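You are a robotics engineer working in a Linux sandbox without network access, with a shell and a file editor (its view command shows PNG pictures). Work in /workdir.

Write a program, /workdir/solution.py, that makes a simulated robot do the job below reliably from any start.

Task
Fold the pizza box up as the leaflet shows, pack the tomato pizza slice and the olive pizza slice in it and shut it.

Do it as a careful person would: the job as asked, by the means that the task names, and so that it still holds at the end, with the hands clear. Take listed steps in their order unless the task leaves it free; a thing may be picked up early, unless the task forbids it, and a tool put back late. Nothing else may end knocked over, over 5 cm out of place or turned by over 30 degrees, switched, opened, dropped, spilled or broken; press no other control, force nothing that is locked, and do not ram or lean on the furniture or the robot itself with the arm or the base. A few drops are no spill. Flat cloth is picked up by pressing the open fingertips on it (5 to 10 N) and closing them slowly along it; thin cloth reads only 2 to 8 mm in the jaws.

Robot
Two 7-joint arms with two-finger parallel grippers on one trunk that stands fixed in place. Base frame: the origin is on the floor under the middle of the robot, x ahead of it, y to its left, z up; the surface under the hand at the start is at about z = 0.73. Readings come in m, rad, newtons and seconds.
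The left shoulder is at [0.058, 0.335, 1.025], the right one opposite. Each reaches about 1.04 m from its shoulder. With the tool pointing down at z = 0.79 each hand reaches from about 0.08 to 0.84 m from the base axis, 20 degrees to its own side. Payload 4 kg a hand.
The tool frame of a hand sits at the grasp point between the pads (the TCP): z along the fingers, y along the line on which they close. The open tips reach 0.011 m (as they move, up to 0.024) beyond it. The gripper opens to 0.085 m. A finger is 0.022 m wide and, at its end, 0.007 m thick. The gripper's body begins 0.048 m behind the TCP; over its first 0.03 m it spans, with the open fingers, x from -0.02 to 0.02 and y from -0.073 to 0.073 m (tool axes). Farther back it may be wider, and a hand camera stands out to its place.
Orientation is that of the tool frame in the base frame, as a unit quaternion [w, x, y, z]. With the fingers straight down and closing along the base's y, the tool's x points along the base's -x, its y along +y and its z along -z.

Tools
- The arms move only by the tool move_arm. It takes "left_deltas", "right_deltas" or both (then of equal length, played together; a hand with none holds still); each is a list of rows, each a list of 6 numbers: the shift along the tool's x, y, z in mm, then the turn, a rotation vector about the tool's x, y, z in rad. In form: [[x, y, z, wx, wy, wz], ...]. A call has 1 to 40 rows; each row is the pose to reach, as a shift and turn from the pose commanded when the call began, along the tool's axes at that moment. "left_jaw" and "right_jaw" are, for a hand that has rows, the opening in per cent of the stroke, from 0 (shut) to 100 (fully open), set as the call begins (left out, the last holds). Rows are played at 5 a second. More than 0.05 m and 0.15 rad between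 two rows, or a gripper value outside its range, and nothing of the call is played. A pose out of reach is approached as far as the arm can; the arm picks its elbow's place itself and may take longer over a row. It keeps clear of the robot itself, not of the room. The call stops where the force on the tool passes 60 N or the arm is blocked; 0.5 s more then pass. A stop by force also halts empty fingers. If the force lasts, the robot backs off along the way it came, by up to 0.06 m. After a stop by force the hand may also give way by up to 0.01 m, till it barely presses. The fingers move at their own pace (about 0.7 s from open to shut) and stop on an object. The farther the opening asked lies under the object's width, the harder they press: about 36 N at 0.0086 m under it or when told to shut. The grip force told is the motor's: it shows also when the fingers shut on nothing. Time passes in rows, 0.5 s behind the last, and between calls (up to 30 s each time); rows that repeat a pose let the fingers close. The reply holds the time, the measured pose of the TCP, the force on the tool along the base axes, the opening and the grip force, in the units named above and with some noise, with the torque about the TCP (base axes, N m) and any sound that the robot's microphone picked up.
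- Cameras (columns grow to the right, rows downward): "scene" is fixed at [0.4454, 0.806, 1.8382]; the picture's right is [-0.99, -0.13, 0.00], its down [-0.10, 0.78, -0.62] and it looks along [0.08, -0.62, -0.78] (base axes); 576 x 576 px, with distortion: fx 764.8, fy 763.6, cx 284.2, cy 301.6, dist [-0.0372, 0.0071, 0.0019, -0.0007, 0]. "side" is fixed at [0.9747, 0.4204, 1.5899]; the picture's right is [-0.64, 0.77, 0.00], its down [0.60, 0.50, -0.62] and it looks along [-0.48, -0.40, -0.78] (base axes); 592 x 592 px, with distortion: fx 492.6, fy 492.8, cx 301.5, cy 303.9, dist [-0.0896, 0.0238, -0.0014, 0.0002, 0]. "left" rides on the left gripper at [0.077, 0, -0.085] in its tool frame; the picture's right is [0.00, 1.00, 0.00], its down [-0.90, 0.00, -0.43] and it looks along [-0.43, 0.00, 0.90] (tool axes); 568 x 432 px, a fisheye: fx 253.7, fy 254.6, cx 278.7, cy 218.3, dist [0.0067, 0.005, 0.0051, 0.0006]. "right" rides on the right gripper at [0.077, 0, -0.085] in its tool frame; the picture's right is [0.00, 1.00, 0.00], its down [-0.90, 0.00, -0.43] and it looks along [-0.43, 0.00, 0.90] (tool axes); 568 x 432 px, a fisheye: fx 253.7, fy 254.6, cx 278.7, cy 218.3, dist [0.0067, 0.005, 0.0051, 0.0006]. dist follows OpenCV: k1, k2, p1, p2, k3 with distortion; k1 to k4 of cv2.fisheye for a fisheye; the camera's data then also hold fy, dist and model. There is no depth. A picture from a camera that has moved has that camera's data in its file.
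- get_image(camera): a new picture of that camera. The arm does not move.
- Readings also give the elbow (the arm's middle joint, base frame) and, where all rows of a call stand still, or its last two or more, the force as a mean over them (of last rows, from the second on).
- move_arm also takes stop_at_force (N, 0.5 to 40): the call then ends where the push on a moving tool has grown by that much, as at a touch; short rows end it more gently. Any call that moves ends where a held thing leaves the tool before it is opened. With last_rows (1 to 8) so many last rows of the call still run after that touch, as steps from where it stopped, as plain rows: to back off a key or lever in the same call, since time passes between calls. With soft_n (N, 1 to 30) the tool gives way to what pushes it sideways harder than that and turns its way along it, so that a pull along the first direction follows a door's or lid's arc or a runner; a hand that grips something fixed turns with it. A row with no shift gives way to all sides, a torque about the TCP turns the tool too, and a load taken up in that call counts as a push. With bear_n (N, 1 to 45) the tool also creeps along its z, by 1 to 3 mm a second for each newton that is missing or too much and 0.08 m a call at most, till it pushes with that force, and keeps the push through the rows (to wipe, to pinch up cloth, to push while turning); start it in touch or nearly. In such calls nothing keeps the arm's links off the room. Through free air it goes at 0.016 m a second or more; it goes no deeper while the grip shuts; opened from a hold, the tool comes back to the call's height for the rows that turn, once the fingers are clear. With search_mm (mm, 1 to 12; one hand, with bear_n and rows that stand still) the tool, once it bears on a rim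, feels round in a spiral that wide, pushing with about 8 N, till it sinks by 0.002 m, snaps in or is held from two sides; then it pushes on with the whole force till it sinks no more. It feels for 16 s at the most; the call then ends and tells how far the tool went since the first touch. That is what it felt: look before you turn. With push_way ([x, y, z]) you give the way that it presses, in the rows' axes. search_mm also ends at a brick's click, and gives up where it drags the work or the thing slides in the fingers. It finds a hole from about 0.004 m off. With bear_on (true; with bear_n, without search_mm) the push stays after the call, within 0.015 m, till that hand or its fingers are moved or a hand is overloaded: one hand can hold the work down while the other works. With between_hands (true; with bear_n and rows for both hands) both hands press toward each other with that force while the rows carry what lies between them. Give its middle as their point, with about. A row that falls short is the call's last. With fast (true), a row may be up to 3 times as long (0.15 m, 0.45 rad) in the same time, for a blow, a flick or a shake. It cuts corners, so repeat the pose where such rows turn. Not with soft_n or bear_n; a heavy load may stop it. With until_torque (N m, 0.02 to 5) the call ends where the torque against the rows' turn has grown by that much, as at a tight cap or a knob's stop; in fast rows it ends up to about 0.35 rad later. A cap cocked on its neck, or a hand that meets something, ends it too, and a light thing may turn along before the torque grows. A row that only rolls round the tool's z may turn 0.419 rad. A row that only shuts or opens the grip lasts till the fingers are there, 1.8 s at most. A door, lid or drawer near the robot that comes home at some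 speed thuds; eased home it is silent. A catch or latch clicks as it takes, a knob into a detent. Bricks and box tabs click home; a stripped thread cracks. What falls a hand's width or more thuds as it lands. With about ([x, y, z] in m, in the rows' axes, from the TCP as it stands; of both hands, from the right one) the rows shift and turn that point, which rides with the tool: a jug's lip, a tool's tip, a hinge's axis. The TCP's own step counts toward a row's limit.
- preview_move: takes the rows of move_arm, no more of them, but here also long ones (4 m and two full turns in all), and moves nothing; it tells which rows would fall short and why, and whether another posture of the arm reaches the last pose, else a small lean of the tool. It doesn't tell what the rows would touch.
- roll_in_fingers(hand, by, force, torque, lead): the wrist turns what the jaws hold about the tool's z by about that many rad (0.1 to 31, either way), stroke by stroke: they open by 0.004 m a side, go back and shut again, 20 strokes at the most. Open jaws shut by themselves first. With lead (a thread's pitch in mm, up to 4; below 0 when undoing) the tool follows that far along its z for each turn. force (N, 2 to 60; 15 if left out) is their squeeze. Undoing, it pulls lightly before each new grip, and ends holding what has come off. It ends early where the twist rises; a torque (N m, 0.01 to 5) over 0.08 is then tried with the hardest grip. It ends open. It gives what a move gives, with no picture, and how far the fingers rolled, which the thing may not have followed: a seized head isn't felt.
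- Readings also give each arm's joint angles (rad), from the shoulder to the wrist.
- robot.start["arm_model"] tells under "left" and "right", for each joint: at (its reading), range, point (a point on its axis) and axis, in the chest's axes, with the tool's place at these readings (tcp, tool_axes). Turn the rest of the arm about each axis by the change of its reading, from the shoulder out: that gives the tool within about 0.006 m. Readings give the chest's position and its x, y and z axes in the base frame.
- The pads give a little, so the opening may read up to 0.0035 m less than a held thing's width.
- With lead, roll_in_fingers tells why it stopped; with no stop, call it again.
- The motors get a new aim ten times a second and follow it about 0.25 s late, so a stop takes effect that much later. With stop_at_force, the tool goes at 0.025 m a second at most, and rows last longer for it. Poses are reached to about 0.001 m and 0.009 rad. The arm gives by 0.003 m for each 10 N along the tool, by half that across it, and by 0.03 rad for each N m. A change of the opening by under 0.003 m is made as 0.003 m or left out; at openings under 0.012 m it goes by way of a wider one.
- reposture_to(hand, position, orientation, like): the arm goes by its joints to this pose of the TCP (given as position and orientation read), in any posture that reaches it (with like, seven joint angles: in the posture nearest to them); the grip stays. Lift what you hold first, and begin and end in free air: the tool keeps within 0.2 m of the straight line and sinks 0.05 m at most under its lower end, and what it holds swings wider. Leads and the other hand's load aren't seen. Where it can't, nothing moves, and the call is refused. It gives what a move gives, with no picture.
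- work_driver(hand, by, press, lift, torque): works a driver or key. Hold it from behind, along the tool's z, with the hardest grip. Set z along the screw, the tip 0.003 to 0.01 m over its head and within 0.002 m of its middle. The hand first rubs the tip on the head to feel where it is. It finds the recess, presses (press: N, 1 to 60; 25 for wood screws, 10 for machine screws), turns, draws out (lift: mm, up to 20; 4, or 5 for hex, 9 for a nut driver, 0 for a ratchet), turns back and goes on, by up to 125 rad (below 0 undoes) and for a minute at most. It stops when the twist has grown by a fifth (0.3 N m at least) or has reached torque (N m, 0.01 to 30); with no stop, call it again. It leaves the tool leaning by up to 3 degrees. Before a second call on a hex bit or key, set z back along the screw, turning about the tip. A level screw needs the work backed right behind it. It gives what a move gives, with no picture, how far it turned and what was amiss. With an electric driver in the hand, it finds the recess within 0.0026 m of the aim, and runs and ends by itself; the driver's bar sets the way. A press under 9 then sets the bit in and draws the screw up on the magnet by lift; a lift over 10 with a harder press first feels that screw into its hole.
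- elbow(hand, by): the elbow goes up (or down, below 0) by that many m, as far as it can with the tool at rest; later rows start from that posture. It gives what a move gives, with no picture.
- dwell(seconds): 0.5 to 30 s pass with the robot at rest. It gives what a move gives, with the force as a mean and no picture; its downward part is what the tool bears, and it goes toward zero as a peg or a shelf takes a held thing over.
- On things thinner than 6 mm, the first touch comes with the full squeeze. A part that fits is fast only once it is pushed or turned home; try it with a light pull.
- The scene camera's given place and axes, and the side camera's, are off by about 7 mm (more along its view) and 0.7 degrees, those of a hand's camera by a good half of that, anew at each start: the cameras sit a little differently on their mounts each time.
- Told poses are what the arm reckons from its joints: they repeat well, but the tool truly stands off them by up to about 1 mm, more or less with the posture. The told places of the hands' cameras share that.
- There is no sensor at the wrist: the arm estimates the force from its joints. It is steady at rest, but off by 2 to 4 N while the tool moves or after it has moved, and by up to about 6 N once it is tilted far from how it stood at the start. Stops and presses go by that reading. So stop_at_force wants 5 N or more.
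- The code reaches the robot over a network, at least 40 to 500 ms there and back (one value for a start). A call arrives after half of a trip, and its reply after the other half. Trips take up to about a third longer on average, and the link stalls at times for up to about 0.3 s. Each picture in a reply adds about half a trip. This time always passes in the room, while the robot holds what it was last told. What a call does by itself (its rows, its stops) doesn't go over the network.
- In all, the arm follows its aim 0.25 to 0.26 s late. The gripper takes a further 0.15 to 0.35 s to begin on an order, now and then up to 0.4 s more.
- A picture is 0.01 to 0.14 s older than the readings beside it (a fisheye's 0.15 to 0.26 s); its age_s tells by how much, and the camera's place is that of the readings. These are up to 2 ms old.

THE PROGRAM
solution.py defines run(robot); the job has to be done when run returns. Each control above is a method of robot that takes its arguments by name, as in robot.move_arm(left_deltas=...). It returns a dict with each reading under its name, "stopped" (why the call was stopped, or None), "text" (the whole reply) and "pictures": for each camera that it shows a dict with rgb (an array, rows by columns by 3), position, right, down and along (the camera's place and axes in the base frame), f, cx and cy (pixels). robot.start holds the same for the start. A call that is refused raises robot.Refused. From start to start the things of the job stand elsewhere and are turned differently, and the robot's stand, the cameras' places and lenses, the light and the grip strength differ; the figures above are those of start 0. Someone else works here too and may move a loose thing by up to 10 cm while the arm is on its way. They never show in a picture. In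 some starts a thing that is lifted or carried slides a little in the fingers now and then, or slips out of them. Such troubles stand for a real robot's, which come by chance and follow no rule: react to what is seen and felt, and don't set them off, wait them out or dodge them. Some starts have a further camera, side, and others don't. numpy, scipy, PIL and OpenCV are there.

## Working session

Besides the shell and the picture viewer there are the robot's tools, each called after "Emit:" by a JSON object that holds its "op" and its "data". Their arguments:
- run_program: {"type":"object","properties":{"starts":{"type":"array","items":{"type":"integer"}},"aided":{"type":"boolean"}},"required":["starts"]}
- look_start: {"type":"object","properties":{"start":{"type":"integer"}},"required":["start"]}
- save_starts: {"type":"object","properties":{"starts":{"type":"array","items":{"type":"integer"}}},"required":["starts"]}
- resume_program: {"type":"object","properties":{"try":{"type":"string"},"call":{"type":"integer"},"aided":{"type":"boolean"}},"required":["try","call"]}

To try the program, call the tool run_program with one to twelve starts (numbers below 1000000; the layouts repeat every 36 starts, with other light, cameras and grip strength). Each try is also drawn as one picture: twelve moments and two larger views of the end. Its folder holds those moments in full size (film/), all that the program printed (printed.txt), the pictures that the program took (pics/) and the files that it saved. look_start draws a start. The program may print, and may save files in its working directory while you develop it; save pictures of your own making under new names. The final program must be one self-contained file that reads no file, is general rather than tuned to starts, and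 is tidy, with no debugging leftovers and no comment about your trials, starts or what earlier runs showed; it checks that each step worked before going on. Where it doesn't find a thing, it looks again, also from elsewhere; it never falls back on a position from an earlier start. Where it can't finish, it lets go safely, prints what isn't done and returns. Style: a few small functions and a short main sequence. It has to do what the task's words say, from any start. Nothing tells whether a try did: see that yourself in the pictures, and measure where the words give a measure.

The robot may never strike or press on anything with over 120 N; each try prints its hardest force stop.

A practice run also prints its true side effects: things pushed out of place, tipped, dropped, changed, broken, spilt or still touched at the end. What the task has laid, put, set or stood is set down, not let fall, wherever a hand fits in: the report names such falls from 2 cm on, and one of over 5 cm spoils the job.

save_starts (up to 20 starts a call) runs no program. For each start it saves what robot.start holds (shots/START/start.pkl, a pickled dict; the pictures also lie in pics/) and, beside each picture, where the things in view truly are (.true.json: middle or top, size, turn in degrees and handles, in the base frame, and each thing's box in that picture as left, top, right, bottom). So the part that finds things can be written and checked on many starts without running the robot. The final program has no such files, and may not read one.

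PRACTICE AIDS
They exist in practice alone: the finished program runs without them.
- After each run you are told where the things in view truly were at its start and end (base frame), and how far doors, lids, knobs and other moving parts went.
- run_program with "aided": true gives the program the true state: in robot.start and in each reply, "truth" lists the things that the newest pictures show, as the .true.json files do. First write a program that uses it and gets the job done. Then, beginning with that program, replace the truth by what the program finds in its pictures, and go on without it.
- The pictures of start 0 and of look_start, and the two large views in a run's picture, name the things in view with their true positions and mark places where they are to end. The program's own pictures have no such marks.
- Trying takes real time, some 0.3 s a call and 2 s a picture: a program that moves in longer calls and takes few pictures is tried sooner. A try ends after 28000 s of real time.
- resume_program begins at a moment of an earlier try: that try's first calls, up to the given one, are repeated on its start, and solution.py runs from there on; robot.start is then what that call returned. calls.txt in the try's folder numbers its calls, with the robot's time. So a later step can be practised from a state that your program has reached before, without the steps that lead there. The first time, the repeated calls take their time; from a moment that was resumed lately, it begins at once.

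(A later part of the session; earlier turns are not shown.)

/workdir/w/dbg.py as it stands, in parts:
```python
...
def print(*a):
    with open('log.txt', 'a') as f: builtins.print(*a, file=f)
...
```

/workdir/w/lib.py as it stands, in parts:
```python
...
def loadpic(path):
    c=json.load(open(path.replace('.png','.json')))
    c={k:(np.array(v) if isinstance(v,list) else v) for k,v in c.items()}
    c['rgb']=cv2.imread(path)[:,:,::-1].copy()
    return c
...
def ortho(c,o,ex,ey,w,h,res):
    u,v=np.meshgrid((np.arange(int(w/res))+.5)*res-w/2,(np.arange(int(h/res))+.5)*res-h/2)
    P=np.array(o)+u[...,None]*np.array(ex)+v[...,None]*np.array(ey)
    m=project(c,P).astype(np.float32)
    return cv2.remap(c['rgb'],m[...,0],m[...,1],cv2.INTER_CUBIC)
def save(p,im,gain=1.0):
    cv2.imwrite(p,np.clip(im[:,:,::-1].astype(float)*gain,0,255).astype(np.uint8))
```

```bash
cd /workdir; for r in 022 023 025 026 027 028 029; do echo "=== $r"; awk '/^def main/{f=1} f' runs/${r}_start4/solution.py | head -9 | cut -c1-200;  cut -c1-170 runs/${r}_start4/log.txt | head -22; done
```

```text
=== 022
def main(b):
    look(b); ang(b,'start'); ears(b); front(b); roll(b)
   A2 start lbear=-13 rbear=-13 rfear=-13 lfear=-13 lside=89 rside=89 ([0.375, -0.116, 0.731], 176.0, 0)
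   FRAME 0.3752 -0.1164 176.4 n=5
   A7 mid lbear=113 lside=90 ([0.374, -0.116, 0.731], 175.0, 0)
   A9 ear lbear=154 lside=85
   A10 rest lbear=87
   A18 mid rbear=108 rside=90
   A20 ear rbear=148 rside=85
   A21 rest rbear=84
   A28 mid rfear=115 rside=91 ([0.375, -0.116, 0.731], 175.0, 0)
   A30 ear rfear=154 rside=86
   A31 rest rfear=87
   A34 mid lfear=112 lside=90 ([0.375, -0.115, 0.731], 175.0, 0)
   A36 ear lfear=152 lside=85
   A37 rest lfear=86
CALL ears 37
   FRAME 0.3746 -0.1154 175.4 n=5
   seat lag 8.4 [ 0.2 14.4  7.8]
   rise 22 lag 9.2 [ 0.8 14.5  4. ]
   A44  walltop=10 innewall=10 ([0.375, -0.116, 0.731], 175.0, 0)
   seat lag 8.5 [ 1.7 13.   9.5]
   rise 13 lag 6.5 [ 1.7 10.6  1.9]
   A47  walltop=13 innewall=13 ([0.375, -0.116, 0.731], 176.0, 0)
=== 023
def main(b):
    look(b); ang(b,'start'); front(b); roll(b)
   A2 start lbear=87 rbear=84 lfear=86 lside=85 rside=86 rfear=87 ([0.375, -0.115, 0.731], 175.0, 0)
   FRAME 0.3746 -0.1154 175.4 n=5
   seat lag 8.6 [ 1.2 12.8  5.3]
   rise 22 lag 9.3 [ 0.2 15.4  3.8]
   A9  walltop=10 innewall=10 ([0.375, -0.116, 0.731], 175.0, 0)
   seat lag 8.6 [ 0.8 14.3  6.4]
   rise 13 lag 6.1 [0.1 9.6 2.4]
   A12  walltop=13 innewall=14
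   rise 24 lag 2.4 [-0.8  5.3  2.6]
   A13  fwall=4 walltop=23 innewall=19
   rise 33 lag 1.9 [0.1 3.6 0.3]
   A14  fwall=12 walltop=25
   rise 44 lag 0.3 [-2.2  3.1 -0.3]
   A15  fwall=24 walltop=27
   A16 (96, 54) [-2.3  4.4  1.4] fwall=31 walltop=30 innewall=20
   A17 (95, 62) [-0.4  1.7  0.7] fwall=37 walltop=33
   A18 (94, 72) [-0.9  3.4  0.7] fwall=46 walltop=34
   A19 (93, 84) [-0.8  2.5  0.7] fwall=60 innewall=19
   A20 (92, 96) [-1.6  2.7  0.6] lfear=87 fwall=73 walltop=32
   A21 (91, 108) [0.3 2.3 0.4] lfear=89 rfear=89 fwall=87 walltop=30 innewall=17
   A22 (90, 118) [-0.3  2.8  0.7] lfear=93 rfear=94 fwall=91 walltop=39 innewall=20
   A25 front rest lfear=86 rfear=87 fwall=51 walltop=20 innewall=8
=== 025
def main(b):
    look(b); ang(b,'start'); f=frame(b)
    print(b.last['text'])
    b.move(left=f.tip((0,-91.6,18),x=X,w=6),jaws={'left':5},hold=6,contact=True); ang(b,'pinch'); print(b.last['text'])
    for z in (15,12,9,6):
        b.move(left=f.tip((0,-91.6,z),x=X,w=6),hold=2,contact=True,v=0.02); ang(b,z)
    b.move(left=b.meas('left'),jaws={'left':0},hold=6,contact=True); ang(b,'hard')
    b.move(left=b.meas('left'),jaws={'left':12},hold=6,contact=True); ang(b,'12')
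    b.move(left=b.meas('left'),jaws={'left':24},hold=6,contact=True); ang(b,'24'); b.pic('left')
   A2 start walltop=75 innewall=90 fwall=90 lfear=91 lbear=87 rbear=84 lside=88 rside=88 ([0.375, -0.115, 0.731], 175.0, 0)
   FRAME 0.3752 -0.1154 175.4 n=5
t: 269.3
left_position: [0.3817, -0.0281, 0.7743]
left_orientation: [-0.001, 0.999, -0.039, 0.0]
left_contact_force: [0.2, 2.0, 1.7]
left_mean force: [-0.87, 3.85, 5.44]
left_moment: [-0.4, -0.26, 0.06]
left_gripper_width: 0.0156
left_grasp_force: 2.2
left_joint angles: [0.986, 0.761, 0.234, 1.73, -0.255, 0.684, -0.539]
left_elbow: [0.225, 0.09, 1.3289]
right_position: [0.372, -0.1663, 0.7529]
right_orientation: [-0.269, 0.963, -0.029, 0.011]
right_contact_force: [-2.5, -0.7, 29.9]
right_mean force: [-2.41, -0.83, 29.79]
right_still pressing with: 30
right_moment: [-0.09, -0.12, 0.03]
right_gripper_width: 0.0
right_grasp_force: 28.3
right_joint angles: [0.049, 0.754, 0.052, 2.347, -1.58, 0.579, 1.497]
right_elbow: [0.3481, -0.3212, 1.331]
=== 026
def main(b):
    look(b); ang(b,'start'); f=frame(b)
    b.move(left=f.tip((0,-91.6,22),x=X,w=6),jaws={'left':0},hold=6,contact=True); ang(b,'pinch %s'%b.last['left_grasp_force'])
    for z in (18,14,10,6):
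        b.move(left=f.tip((0,-91.6,z),x=X,w=6),hold=2,contact=True,v=0.02); ang(b,z)
    p,R=b.meas('left'); b.move(left=(p+UP*0.004,R),contact=True); 
    b.move(left=b.meas('left'),jaws={'left':8},hold=6,contact=True); ang(b,'8')
    lift(b,'right',0.1); x=(0,-1,0)
    travel(b,right=corner(f,(60,-88,110),lean(90,60),X,(0,0,0)))
   A2 start walltop=75 innewall=90 fwall=90 lfear=91 lbear=87 rbear=84 lside=88 rside=88 ([0.375, -0.115, 0.731], 175.0, 0)
   FRAME 0.3752 -0.1154 175.4 n=5
3 t272 left [ 0.3823 -0.0235  0.7751] err [-0.3  0.6 -1.6] 0.009 F [-2.9  2.7 -4.6] w 0.0065  
   A3 pinch 34.9 walltop=72 innewall=108 lfear=90
4 t274 left [ 0.3824 -0.0236  0.7751] err [-0.2  0.5  2.4] 0.009 F [-3.8  4.7  1.6] w 0.0065  
   A4 18
5 t275 left [ 0.3825 -0.0236  0.7751] err [-0.1  0.5  6.4] 0.009 F [-6.6  7.2 11.9] w 0.0065  
   A5 14 walltop=71 innewall=109
6 t277 left [ 0.3826 -0.0237  0.7751] err [ 0.   0.4 10.4] 0.009 F [-7.8  9.  20.2] w 0.0065  
   A6 10 ([0.375, -0.116, 0.731], 175.0, 0)
7 t278 left [ 0.3827 -0.0238  0.775 ] err [ 0.1  0.3 14.3] 0.009 F [-8.8 10.5 25.3] w 0.0065  
   A7 6
8 t279 left [ 0.3825 -0.0236  0.7764] err [-0.2  0.2 -2.6] 0.000 F [-1.4  0.8 -6.3] w 0.0065  
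9 t282 left [ 0.3823 -0.024   0.776 ] err [-0.2 -0.4 -0.4] 0.002 F [-0.9 -0.4  0.1] w 0.0079  
   A9 8 walltop=64 innewall=112
12 t289 right [ 0.3207 -0.0372  0.8063] err [-0.6  0.3 -0. ] 0.003 F [-2.6  2.   0. ] w 0.0  
   A12 58 ([0.376, -0.115, 0.731], 175.0, 0)
13 t290 right [ 0.3212 -0.0373  0.8012] err [-0.1  0.2  0.9] 0.003 F [-2.   2.7  3.1] w 0.0  
   A13 52
14 t292 right [ 0.3208 -0.0374  0.8003] err [-0.5  0.1  2. ] 0.006 F [-1.9  1.9  6.7] w 0.0  
   A14 50 walltop=70 innewall=107
15 t293 right [ 0.321  -0.0372  0.7998] err [-0.3  0.3  3.5] 0.008 F [-1.8  1.6  9.7] w 0.0  
=== 027
def main(b):
    look(b); ang(b,'start'); roll(b)
   A2 start lbear=87 rbear=84 innewall=8 lside=85 rside=86 walltop=20 fwall=51 rfear=87 lfear=86 ([0.375, -0.116, 0.731], 175.0, 0)
   FRAME 0.3748 -0.1156 175.4 n=5
   A4 
   A5 [1.2 3.2 2.4] innewall=14 walltop=33 fwall=91 rfear=93 lfear=92
   A6 (43, 40, 30) [-1.6  2.   3.6] 0.03 0.8 innewall=18 walltop=48 rfear=96 lfear=94
   A7 (45, 28, 24) [-2.5  2.4  4.3] 0.0223 0.8 lside=86 walltop=62 ([0.375, -0.115, 0.731], 175.0, 0)
   left the tool
   A9 (46, 15, 19) [-3.   3.2  6.3] 0.0187 0.5 lside=88 rside=88 walltop=77 rfear=94
   A10 (46, 0, 15) [-1.7  4.   6.6] 0.0139 3.6 innewall=19 lside=90 rside=90 walltop=96 rfear=93 lfear=93
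   A11 (40, 0, 15) [-2.4  4.7 10.9] 0.0139 3.3 innewall=24 walltop=103
   A12 (30, 0, 15) [0.4 4.1 8.4] 0.0144 4.2 innewall=53 rfear=92 lfear=92
   A13 (22, 0, 11) [-2.2  4.3 17.9] 0.0137 9.5 innewall=59 walltop=102 ([0.375, -0.116, 0.731], 175.0, 0)
   A14 (16, 0, 8) [-3.3  3.5 26.8] 0.0137 21.2 rfear=90 lfear=90
15 t276 left [ 0.3842 -0.027   0.7839] err [ 2.  -2.7 13.2] 0.012 F [-3.   3.5 25.8] w 0.0137  
   A15 pinch innewall=60
['stopped', 'text', 't', 'left_position', 'left_orientation', 'left_contact_force', 'left_mean force', 'left_moment', 'left_gripper_width', 'left_grasp_force', 'left_join
CALL pinched 15
16 t279 left [ 0.3848 -0.0275  0.7845] err [ 2.6 -3.2 13.8] 0.009 F [-0.6  0.3  2.7] w 0.024  
   A16 open innewall=51 walltop=96 fwall=89 ([0.375, -0.115, 0.731], 175.0, 0)
   A18 later
   A20 end
=== 028
def main(b):
    look(b); ang(b,'start'); f=frame(b)
    O=lambda r,z,w:f.tip((0,-94.6-r+w/2,z),x=X,w=w)
    st=lambda t:ang(b,'%s %s %s %s'%(t,b.F('left'),b.last['left_gripper_width'],b.last['left_grasp_force']))
    b.move(left=O(3,24,24),contact=True,log=False,v=0.03); st('up')
    b.move(left=O(2,14,30),jaws={'left':30},hold=3,contact=True,log=False,v=0.03); st('wide')
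    b.move(left=O(2,6,30),hold=1,contact=True,log=False,v=0.03); st('low')
    b.move(left=O(1,6,22),jaws={'left':22},hold=3,contact=True,log=False,v=0.03); st(22)
    b.move(left=O(1,8,10),jaws={'left':0},hold=6,contact=True,log=False,v=0.03); st(0)
   A2 start walltop=96 innewall=51 fwall=89 lfear=90 rfear=90 lbear=87 rbear=84 lside=90 rside=90 ([0.375, -0.115, 0.731], 175.0, 0)
   FRAME 0.3754 -0.1154 175.4 n=5
   A3 up [-1.  -0.8  1.5] 0.024 0.6 walltop=99 innewall=64
   A4 wide [-1.6  2.1  4.8] 0.0304 0.4 innewall=60
   A5 low [-5.1  0.2 15.8] 0.0316 2.5
   A6 22 [-6.2  0.1 17.1] 0.0244 9.1
   A7 0 [-4.1  2.7 18.6] 0.0065 23.3 walltop=79 innewall=102 fwall=90
8 t291 left [ 0.3802 -0.0225  0.7559] err [-2.5  2.6 -6.8] 0.005 F [-1.5  0.4 -0.4] w 0.0244  
   A8 open walltop=84 innewall=95
   A10 later
   A12 end
=== 029
def main(b):
    look(b); ang(b,'start'); f=frame(b)
    lift(b,'left',0.09); b.move(left=b.meas('left'),log=False); b.cmd['left']=b.meas('left')
    press(b,f,'left',(0,-92),VERT,X,30,z0=57); b.call('dwell',seconds=4); ang(b,'top %s'%b.F('left')); print(b.last['text'][-200:]); lift(b,'left',0.03); ang(b,'off')
    lift(b,'right',0.12); grab(b,f); f=carry(b,f,Frame((0.36,-0.03),180)); look(b); f=frame(b); print('CALL tray',b.n)
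    wings(b,f); lid(b); shut(b)
   A2 start fwall=90 innewall=95 walltop=84 lfear=90 lbear=87 rbear=84 lside=90 rside=90 ([0.375, -0.115, 0.731], 175.0, 0)
   FRAME 0.3754 -0.1150 175.5 n=5
   resync left [ 0.  -0.4 -8.2] 0.007
   TEXT 6 ['heard: click, click']
   A7 top [-5.8  6.  30.2] fwall=90 innewall=85 walltop=94 ([0.376, -0.115, 0.731], 175.0, 0)
0.754, 0.052, 2.346, -1.583, 0.579, 1.499]
right_elbow: [0.3481, -0.3212, 1.331]
chest position: [-0.0006, 0.0002, 1.0249]
chest axes: [[1.0, 0.0, 0.0008], [0.0, 1.0, -0.0002], [-0.0008, 0.0002, 1.0]]
   A8 off fwall=90
12 t312 left [ 0.3833 -0.0234  0.7753] err [ 0.7 -0.4  0.6] 0.004 F [-1.8  1.1 -0.9] w 0.0065  
   A15 carried ([0.359, -0.03, 0.731], 180.0, 0)
   FRAME 0.3590 -0.0302 180.0 n=5
CALL tray 17
   seat lag 10.3 [-11.7   3.1   3.2]
   seat lag 8.9 [-10.9   2.6   3.2]
   rise 22 lag 9.1 [-9.6  1.7 -0.7]
   A25  rlidwing=19 ([0.361, -0.03, 0.731], 180.0, 0)
   seat lag 8.3 [-10.4   2.8   3.7]
   rise 28 lag 8.9 [-9.   1.7  0.6]
   A28  rlidwing=28 ([0.362, -0.03, 0.731], 180.0, 0)
   A30 top rlidwing=157
```

```bash
cd /workdir; tail -n +23 runs/023_start4/log.txt | cut -c1-150 | head -30; awk '/^def roll/{f=1} /^def grab|^def main/{f=0} f' runs/023_start4/solution.py | cut -c1-220; echo; tail -n +23 runs/025_start4/log.txt | cut -c1-150 | tail -18;  tail -n +22 runs/026_start4/log.txt | cut -c1-150; sed -n '/^def main/,$p' runs/026_start4/solution.py | tail -8 | cut -c1-200
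```

```text
CALL front 27
   FRAME 0.3748 -0.1158 175.5 n=5
   A29 
   A30 [-0.5  1.1  0.9] fwall=54
   A31 [-0.3  1.4  1.4] fwall=74 lfear=87
   A32 [1.  1.8 2.4] walltop=23 fwall=85 rfear=89 lfear=89
   A33 [0.  2.8 1.3] innewall=16 walltop=37 fwall=91 rfear=97 lfear=95
   A34 [-0.4  5.3  5. ] innewall=29 walltop=56 rfear=102 lfear=99
   A35 [-2.   3.9  9.1] innewall=63 lside=86 walltop=45 rfear=98 lfear=97
   A36 [-0.7  2.   3.8] innewall=64 lside=88 rside=88 walltop=65 rfear=92 lfear=93
38 t268 left [ 0.3812 -0.0323  0.777 ] err [0.  2.1 0.8] 0.003 F [0.1 2.9 3. ] w 0.0252  
   A38 26 innewall=77 walltop=71 fwall=90 rfear=91 lfear=91 ([0.375, -0.115, 0.731], 175.0, 0)
39 t269 left [ 0.3816 -0.028   0.7744] err [0.  1.4 1.7] 0.003 F [0.2 2.  1.7] w 0.0156 stopped in row 3 (left hand): the held thing left the tool; th
HALT
   A41 end walltop=75 innewall=90 lside=88 rside=88
def roll(b):
    f=frame(b); w=36
    O=lambda r,z,t,w=w:f.tip(A([0,-94.6-r,z])+A([0,cd(t),sd(t)])*w/2,lean(-90,t),X,w)
    U=lambda a,R=80:O(R*cd(a)+27.6,R*sd(a)-33,50)
    travel(b,left=O(110,100,50)); b.move(left=[O(110,22,50),U(45)],jaws={'left':w},log=False,v=0.1); ang(b)
    for pts in ([U(55),U(65)],[U(75),U(85)],[U(97)],[U(110)],[O(0,42,35),O(0,42,20)],[O(0,40,0)],[O(0,27,0)]):
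        b.move(left=pts,v=0.04,w=0.35,contact=True,log=False); ang(b,b.F('left'))
    b.pic('side')
    for k,z in ((26,22),(16,18),(0,18)):
        b.move(left=O(0,z,0,k or 6),jaws={'left':k},hold=5,contact=True); ang(b,k)
    print('CALL pinched',b.n)
    b.move(left=b.cmd['left'],jaws={'left':20},hold=4,contact=True); lift(b,'left',0.1); lift(b,'right',0.1); look(b); ang(b,'rolled')
    print('CALL roll',b.n)

left joints allow a turn about the tool's z of: [4.712, -3.142]
chest position: [-0.0006, 0.0, 1.0248]
chest axes: [[1.0, 0.0, 0.0004], [0.0, 1.0, -0.0002], [-0.0004, 0.0002, 1.0]]
4 t274 left [ 0.3823 -0.0232  0.7729] err [-0.3  0.9  3.2] 0.003 F [-2.5  4.   7. ] w 0.0065  
   A4 15
5 t275 left [ 0.3831 -0.0234  0.7695] err [0.5 0.7 2.8] 0.003 F [-2.5  4.   5.5] w 0.0065  
   A5 12
6 t277 left [ 0.3832 -0.0235  0.7671] err [0.6 0.6 3.4] 0.005 F [-1.1  3.9  5.6] w 0.0065  
   A6 9
7 t278 left [ 0.383  -0.0234  0.7643] err [0.4 0.7 3.6] 0.005 F [-1.9  4.7  7.5] w 0.0065  
   A7 6
8 t280 left [ 0.383  -0.0233  0.7638] err [ 0.   0.1 -0.5] 0.000 F [-1.   1.7  1.4] w 0.0065  
   A8 hard
9 t283 left [ 0.3827 -0.0234  0.7641] err [-0.3 -0.1  0.3] 0.003 F [-2.2  0.4  1.4] w 0.0124  
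   A9 12 walltop=70 innewall=105
10 t285 left [ 0.3825 -0.0235  0.7644] err [-0.2 -0.1  0.3] 0.002 F [-1.5  0.7  1.7] w 0.0244  
   A10 24 walltop=67 innewall=100 fwall=89
   A13 end
15 t293 right [ 0.321  -0.0372  0.7998] err [-0.3  0.3  3.5] 0.008 F [-1.8  1.6  9.7] w 0.0  
   A15 48 walltop=74 innewall=103
16 t294 right [ 0.3209 -0.0383  0.7988] err [-0.4 -0.8  4.5] 0.008 F [-1.8 -0.9 12.1] w 0.0  
   A16 46 ([0.376, -0.115, 0.732], 175.0, 0)
19 t298 left [ 0.3831 -0.0227  0.7763] err [0.1 0.7 0.1] 0.004 F [0.5 3.2 1.1] w 0.0065  
   A19 hard walltop=73 innewall=107 ([0.375, -0.115, 0.731], 175.0, 0)
20 t300 left [ 0.3831 -0.0227  0.7763] err [0. 0. 0.] 0.000 F [-0.2  0.3 -0.4] w 0.0244  
   A20 24 walltop=77 innewall=102 ([0.375, -0.111, 0.731], 175.0, 0)
   A23 end
    b.move(left=b.meas('left'),jaws={'left':8},hold=6,contact=True); ang(b,'8')
    lift(b,'right',0.1); x=(0,-1,0)
    travel(b,right=corner(f,(60,-88,110),lean(90,60),X,(0,0,0)))
    for z in (58,52,50,48,46):
        b.move(right=corner(f,(60,-91,z),lean(90,60),X,(0,0,0)),contact=True,v=0.03,hold=2); ang(b,z)
    b.pic('right'); b.pic('side')
    b.move(left=b.meas('left'),jaws={'left':0},hold=6,contact=True); ang(b,'hard')
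    b.move(left=b.meas('left'),jaws={'left':24},hold=6,contact=True); ang(b,'24'); b.pic('left')
```

```bash
cd /workdir; ls runs/044_start40/pics | tail -30 | tr '\n' ' '; python3 - <<'E'
import pickle,numpy as np
S=pickle.load(open('shots/4/start.pkl','rb'))
for h in('left','right'):
    m=S['arm_model'][h]; P=np.array(m['point']); print(h,np.round(m['range'],2).tolist()); print(np.round(np.linalg.norm(np.diff(np.vstack([P,m['tcp']]),axis=0),axis=1),4), P.round(3).tolist())
E
```

```text
124_left.json 124_left.png 134_left.json 134_left.png 135_right.json 135_right.png 137_left.json 137_left.png 153_left.json 153_left.png 154_right.json 154_right.png 157_left.json 157_left.png 174_left.json 174_left.png 175_right.json 175_right.png 177_left.json 177_left.png 194_left.json 194_left.png 195_right.json 195_right.png 197_left.json 197_left.png 212_left.json 212_left.png 213_right.json 213_right.png left [[-3.05, 3.05], [-2.2, 2.2], [-3.05, 3.05], [0.03, 2.53], [-3.05, 3.05], [-2.04, 2.04], [-3.05, 3.05]]
[0.1285 0.2105 0.2105 0.2086 0.106  0.1675 0.142 ] [[0.06, 0.33, -0.128], [0.056, 0.333, 0.0], [0.132, 0.44, 0.164], [0.21, 0.54, 0.333], [0.36, 0.395, 0.333], [0.438, 0.323, 0.331], [0.437, 0.323, 0.164]]
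right [[-3.05, 3.05], [-2.2, 2.2], [-3.05, 3.05], [0.03, 2.53], [-3.05, 3.05], [-2.04, 2.04], [-3.05, 3.05]]
[0.1285 0.2104 0.2105 0.2085 0.1059 0.1675 0.142 ] [[0.06, -0.33, -0.128], [0.062, -0.335, 0.0], [0.141, -0.312, 0.194], [0.215, -0.278, 0.388], [0.372, -0.143, 0.367], [0.454, -0.076, 0.356], [0.454, -0.076, 0.188]]
```

```bash
cd /workdir; cat w/lib.py | cut -c1-200; grep -n 'get_image' runs/044_start40/calls.txt | sed -n 20,50p | cut -c1-100; ls runs/044_start40/pics | grep png | tr '\n' ' '
```

```text
import json,pickle,glob,numpy as np,cv2
def loadpic(path):
    c=json.load(open(path.replace('.png','.json')))
    c={k:(np.array(v) if isinstance(v,list) else v) for k,v in c.items()}
    c['rgb']=cv2.imread(path)[:,:,::-1].copy()
    return c
def project(c,P):
    P=np.asarray(P,float)-c['position']
    x,y,z=P@c['right'],P@c['down'],P@c['along']
    d=c.get('dist',np.zeros(5))
    if c.get('model')=='fisheye':
        r=np.hypot(x,y)+1e-12; th=np.arctan2(r,z); t2=th*th
        s=th*(1+t2*(d[0]+t2*(d[1]+t2*(d[2]+t2*d[3]))))/r
        u,v=x*s,y*s
    else:
        a,b=x/z,y/z; r2=a*a+b*b; k=1+r2*(d[0]+r2*(d[1]+r2*d[4]))
        u=a*k+2*d[2]*a*b+d[3]*(r2+2*a*a); v=b*k+d[2]*(r2+2*b*b)+2*d[3]*a*b
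    return np.stack([c['f']*u+c['cx'],c.get('fy',c['f'])*v+c['cy']],-1)
def ortho(c,o,ex,ey,w,h,res):
    u,v=np.meshgrid((np.arange(int(w/res))+.5)*res-w/2,(np.arange(int(h/res))+.5)*res-h/2)
    P=np.array(o)+u[...,None]*np.array(ex)+v[...,None]*np.array(ey)
    m=project(c,P).astype(np.float32)
    return cv2.remap(c['rgb'],m[...,0],m[...,1],cv2.INTER_CUBIC)
def save(p,im,gain=1.0):
    cv2.imwrite(p,np.clip(im[:,:,::-1].astype(float)*gain,0,255).astype(np.uint8))
85:85 195.1 s get_image
86:86 195.7 s get_image
88:88 198.8 s get_image
96:96 216.0 s get_image
97:97 216.7 s get_image
99:99 219.7 s get_image
107:107 237.0 s get_image
108:108 237.6 s get_image
110:110 242.4 s get_image
124:124 282.4 s get_image
125:125 283.0 s get_image
127:127 286.8 s get_image
142:142 325.1 s get_image
143:143 325.7 s get_image
145:145 329.8 s get_image
160:160 361.4 s get_image
161:161 362.0 s get_image
163:163 366.3 s get_image
177:177 397.1 s get_image
178:178 397.7 s get_image
000_left.png 000_right.png 000_scene.png 000_side.png 005_left.png 006_right.png 011_left.png 012_right.png 021_left.png 022_right.png 024_left.png 045_left.png 046_right.png 049_right.png 069_left.png 070_right.png 072_right.png 082_left.png 083_right.png 086_left.png 095_left.png 096_right.png 099_left.png 108_left.png 109_right.png 111_left.png 121_left.png 122_right.png 124_left.png 134_left.png 135_right.png 137_left.png 153_left.png 154_right.png 157_left.png 174_left.png 175_right.png 177_left.png 194_left.png 195_right.png 197_left.png 212_left.png 213_right.png 
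```

```bash
cd /workdir; python3 - <<'E'
import sys; sys.path.insert(0,'w')
from lib import *
c=loadpic('runs/044_start40/pics/024_left.png')
c2=loadpic('runs/044_start40/pics/021_left.png')
a=ortho(c2,[0.355,0.02,0.7315],[0,-1,0],[-1,0,0],0.2,0.32,0.0005)
ims=[a]
for n in ('137_left','174_left'):
    ims.append(cv2.resize(loadpic(f'runs/044_start40/pics/{n}.png')['rgb'][:320,84:484],(800,640),interpolation=cv2.INTER_CUBIC))
save('w/a.png',np.hstack(ims),1.3)
E
```

```text
(no output)
```

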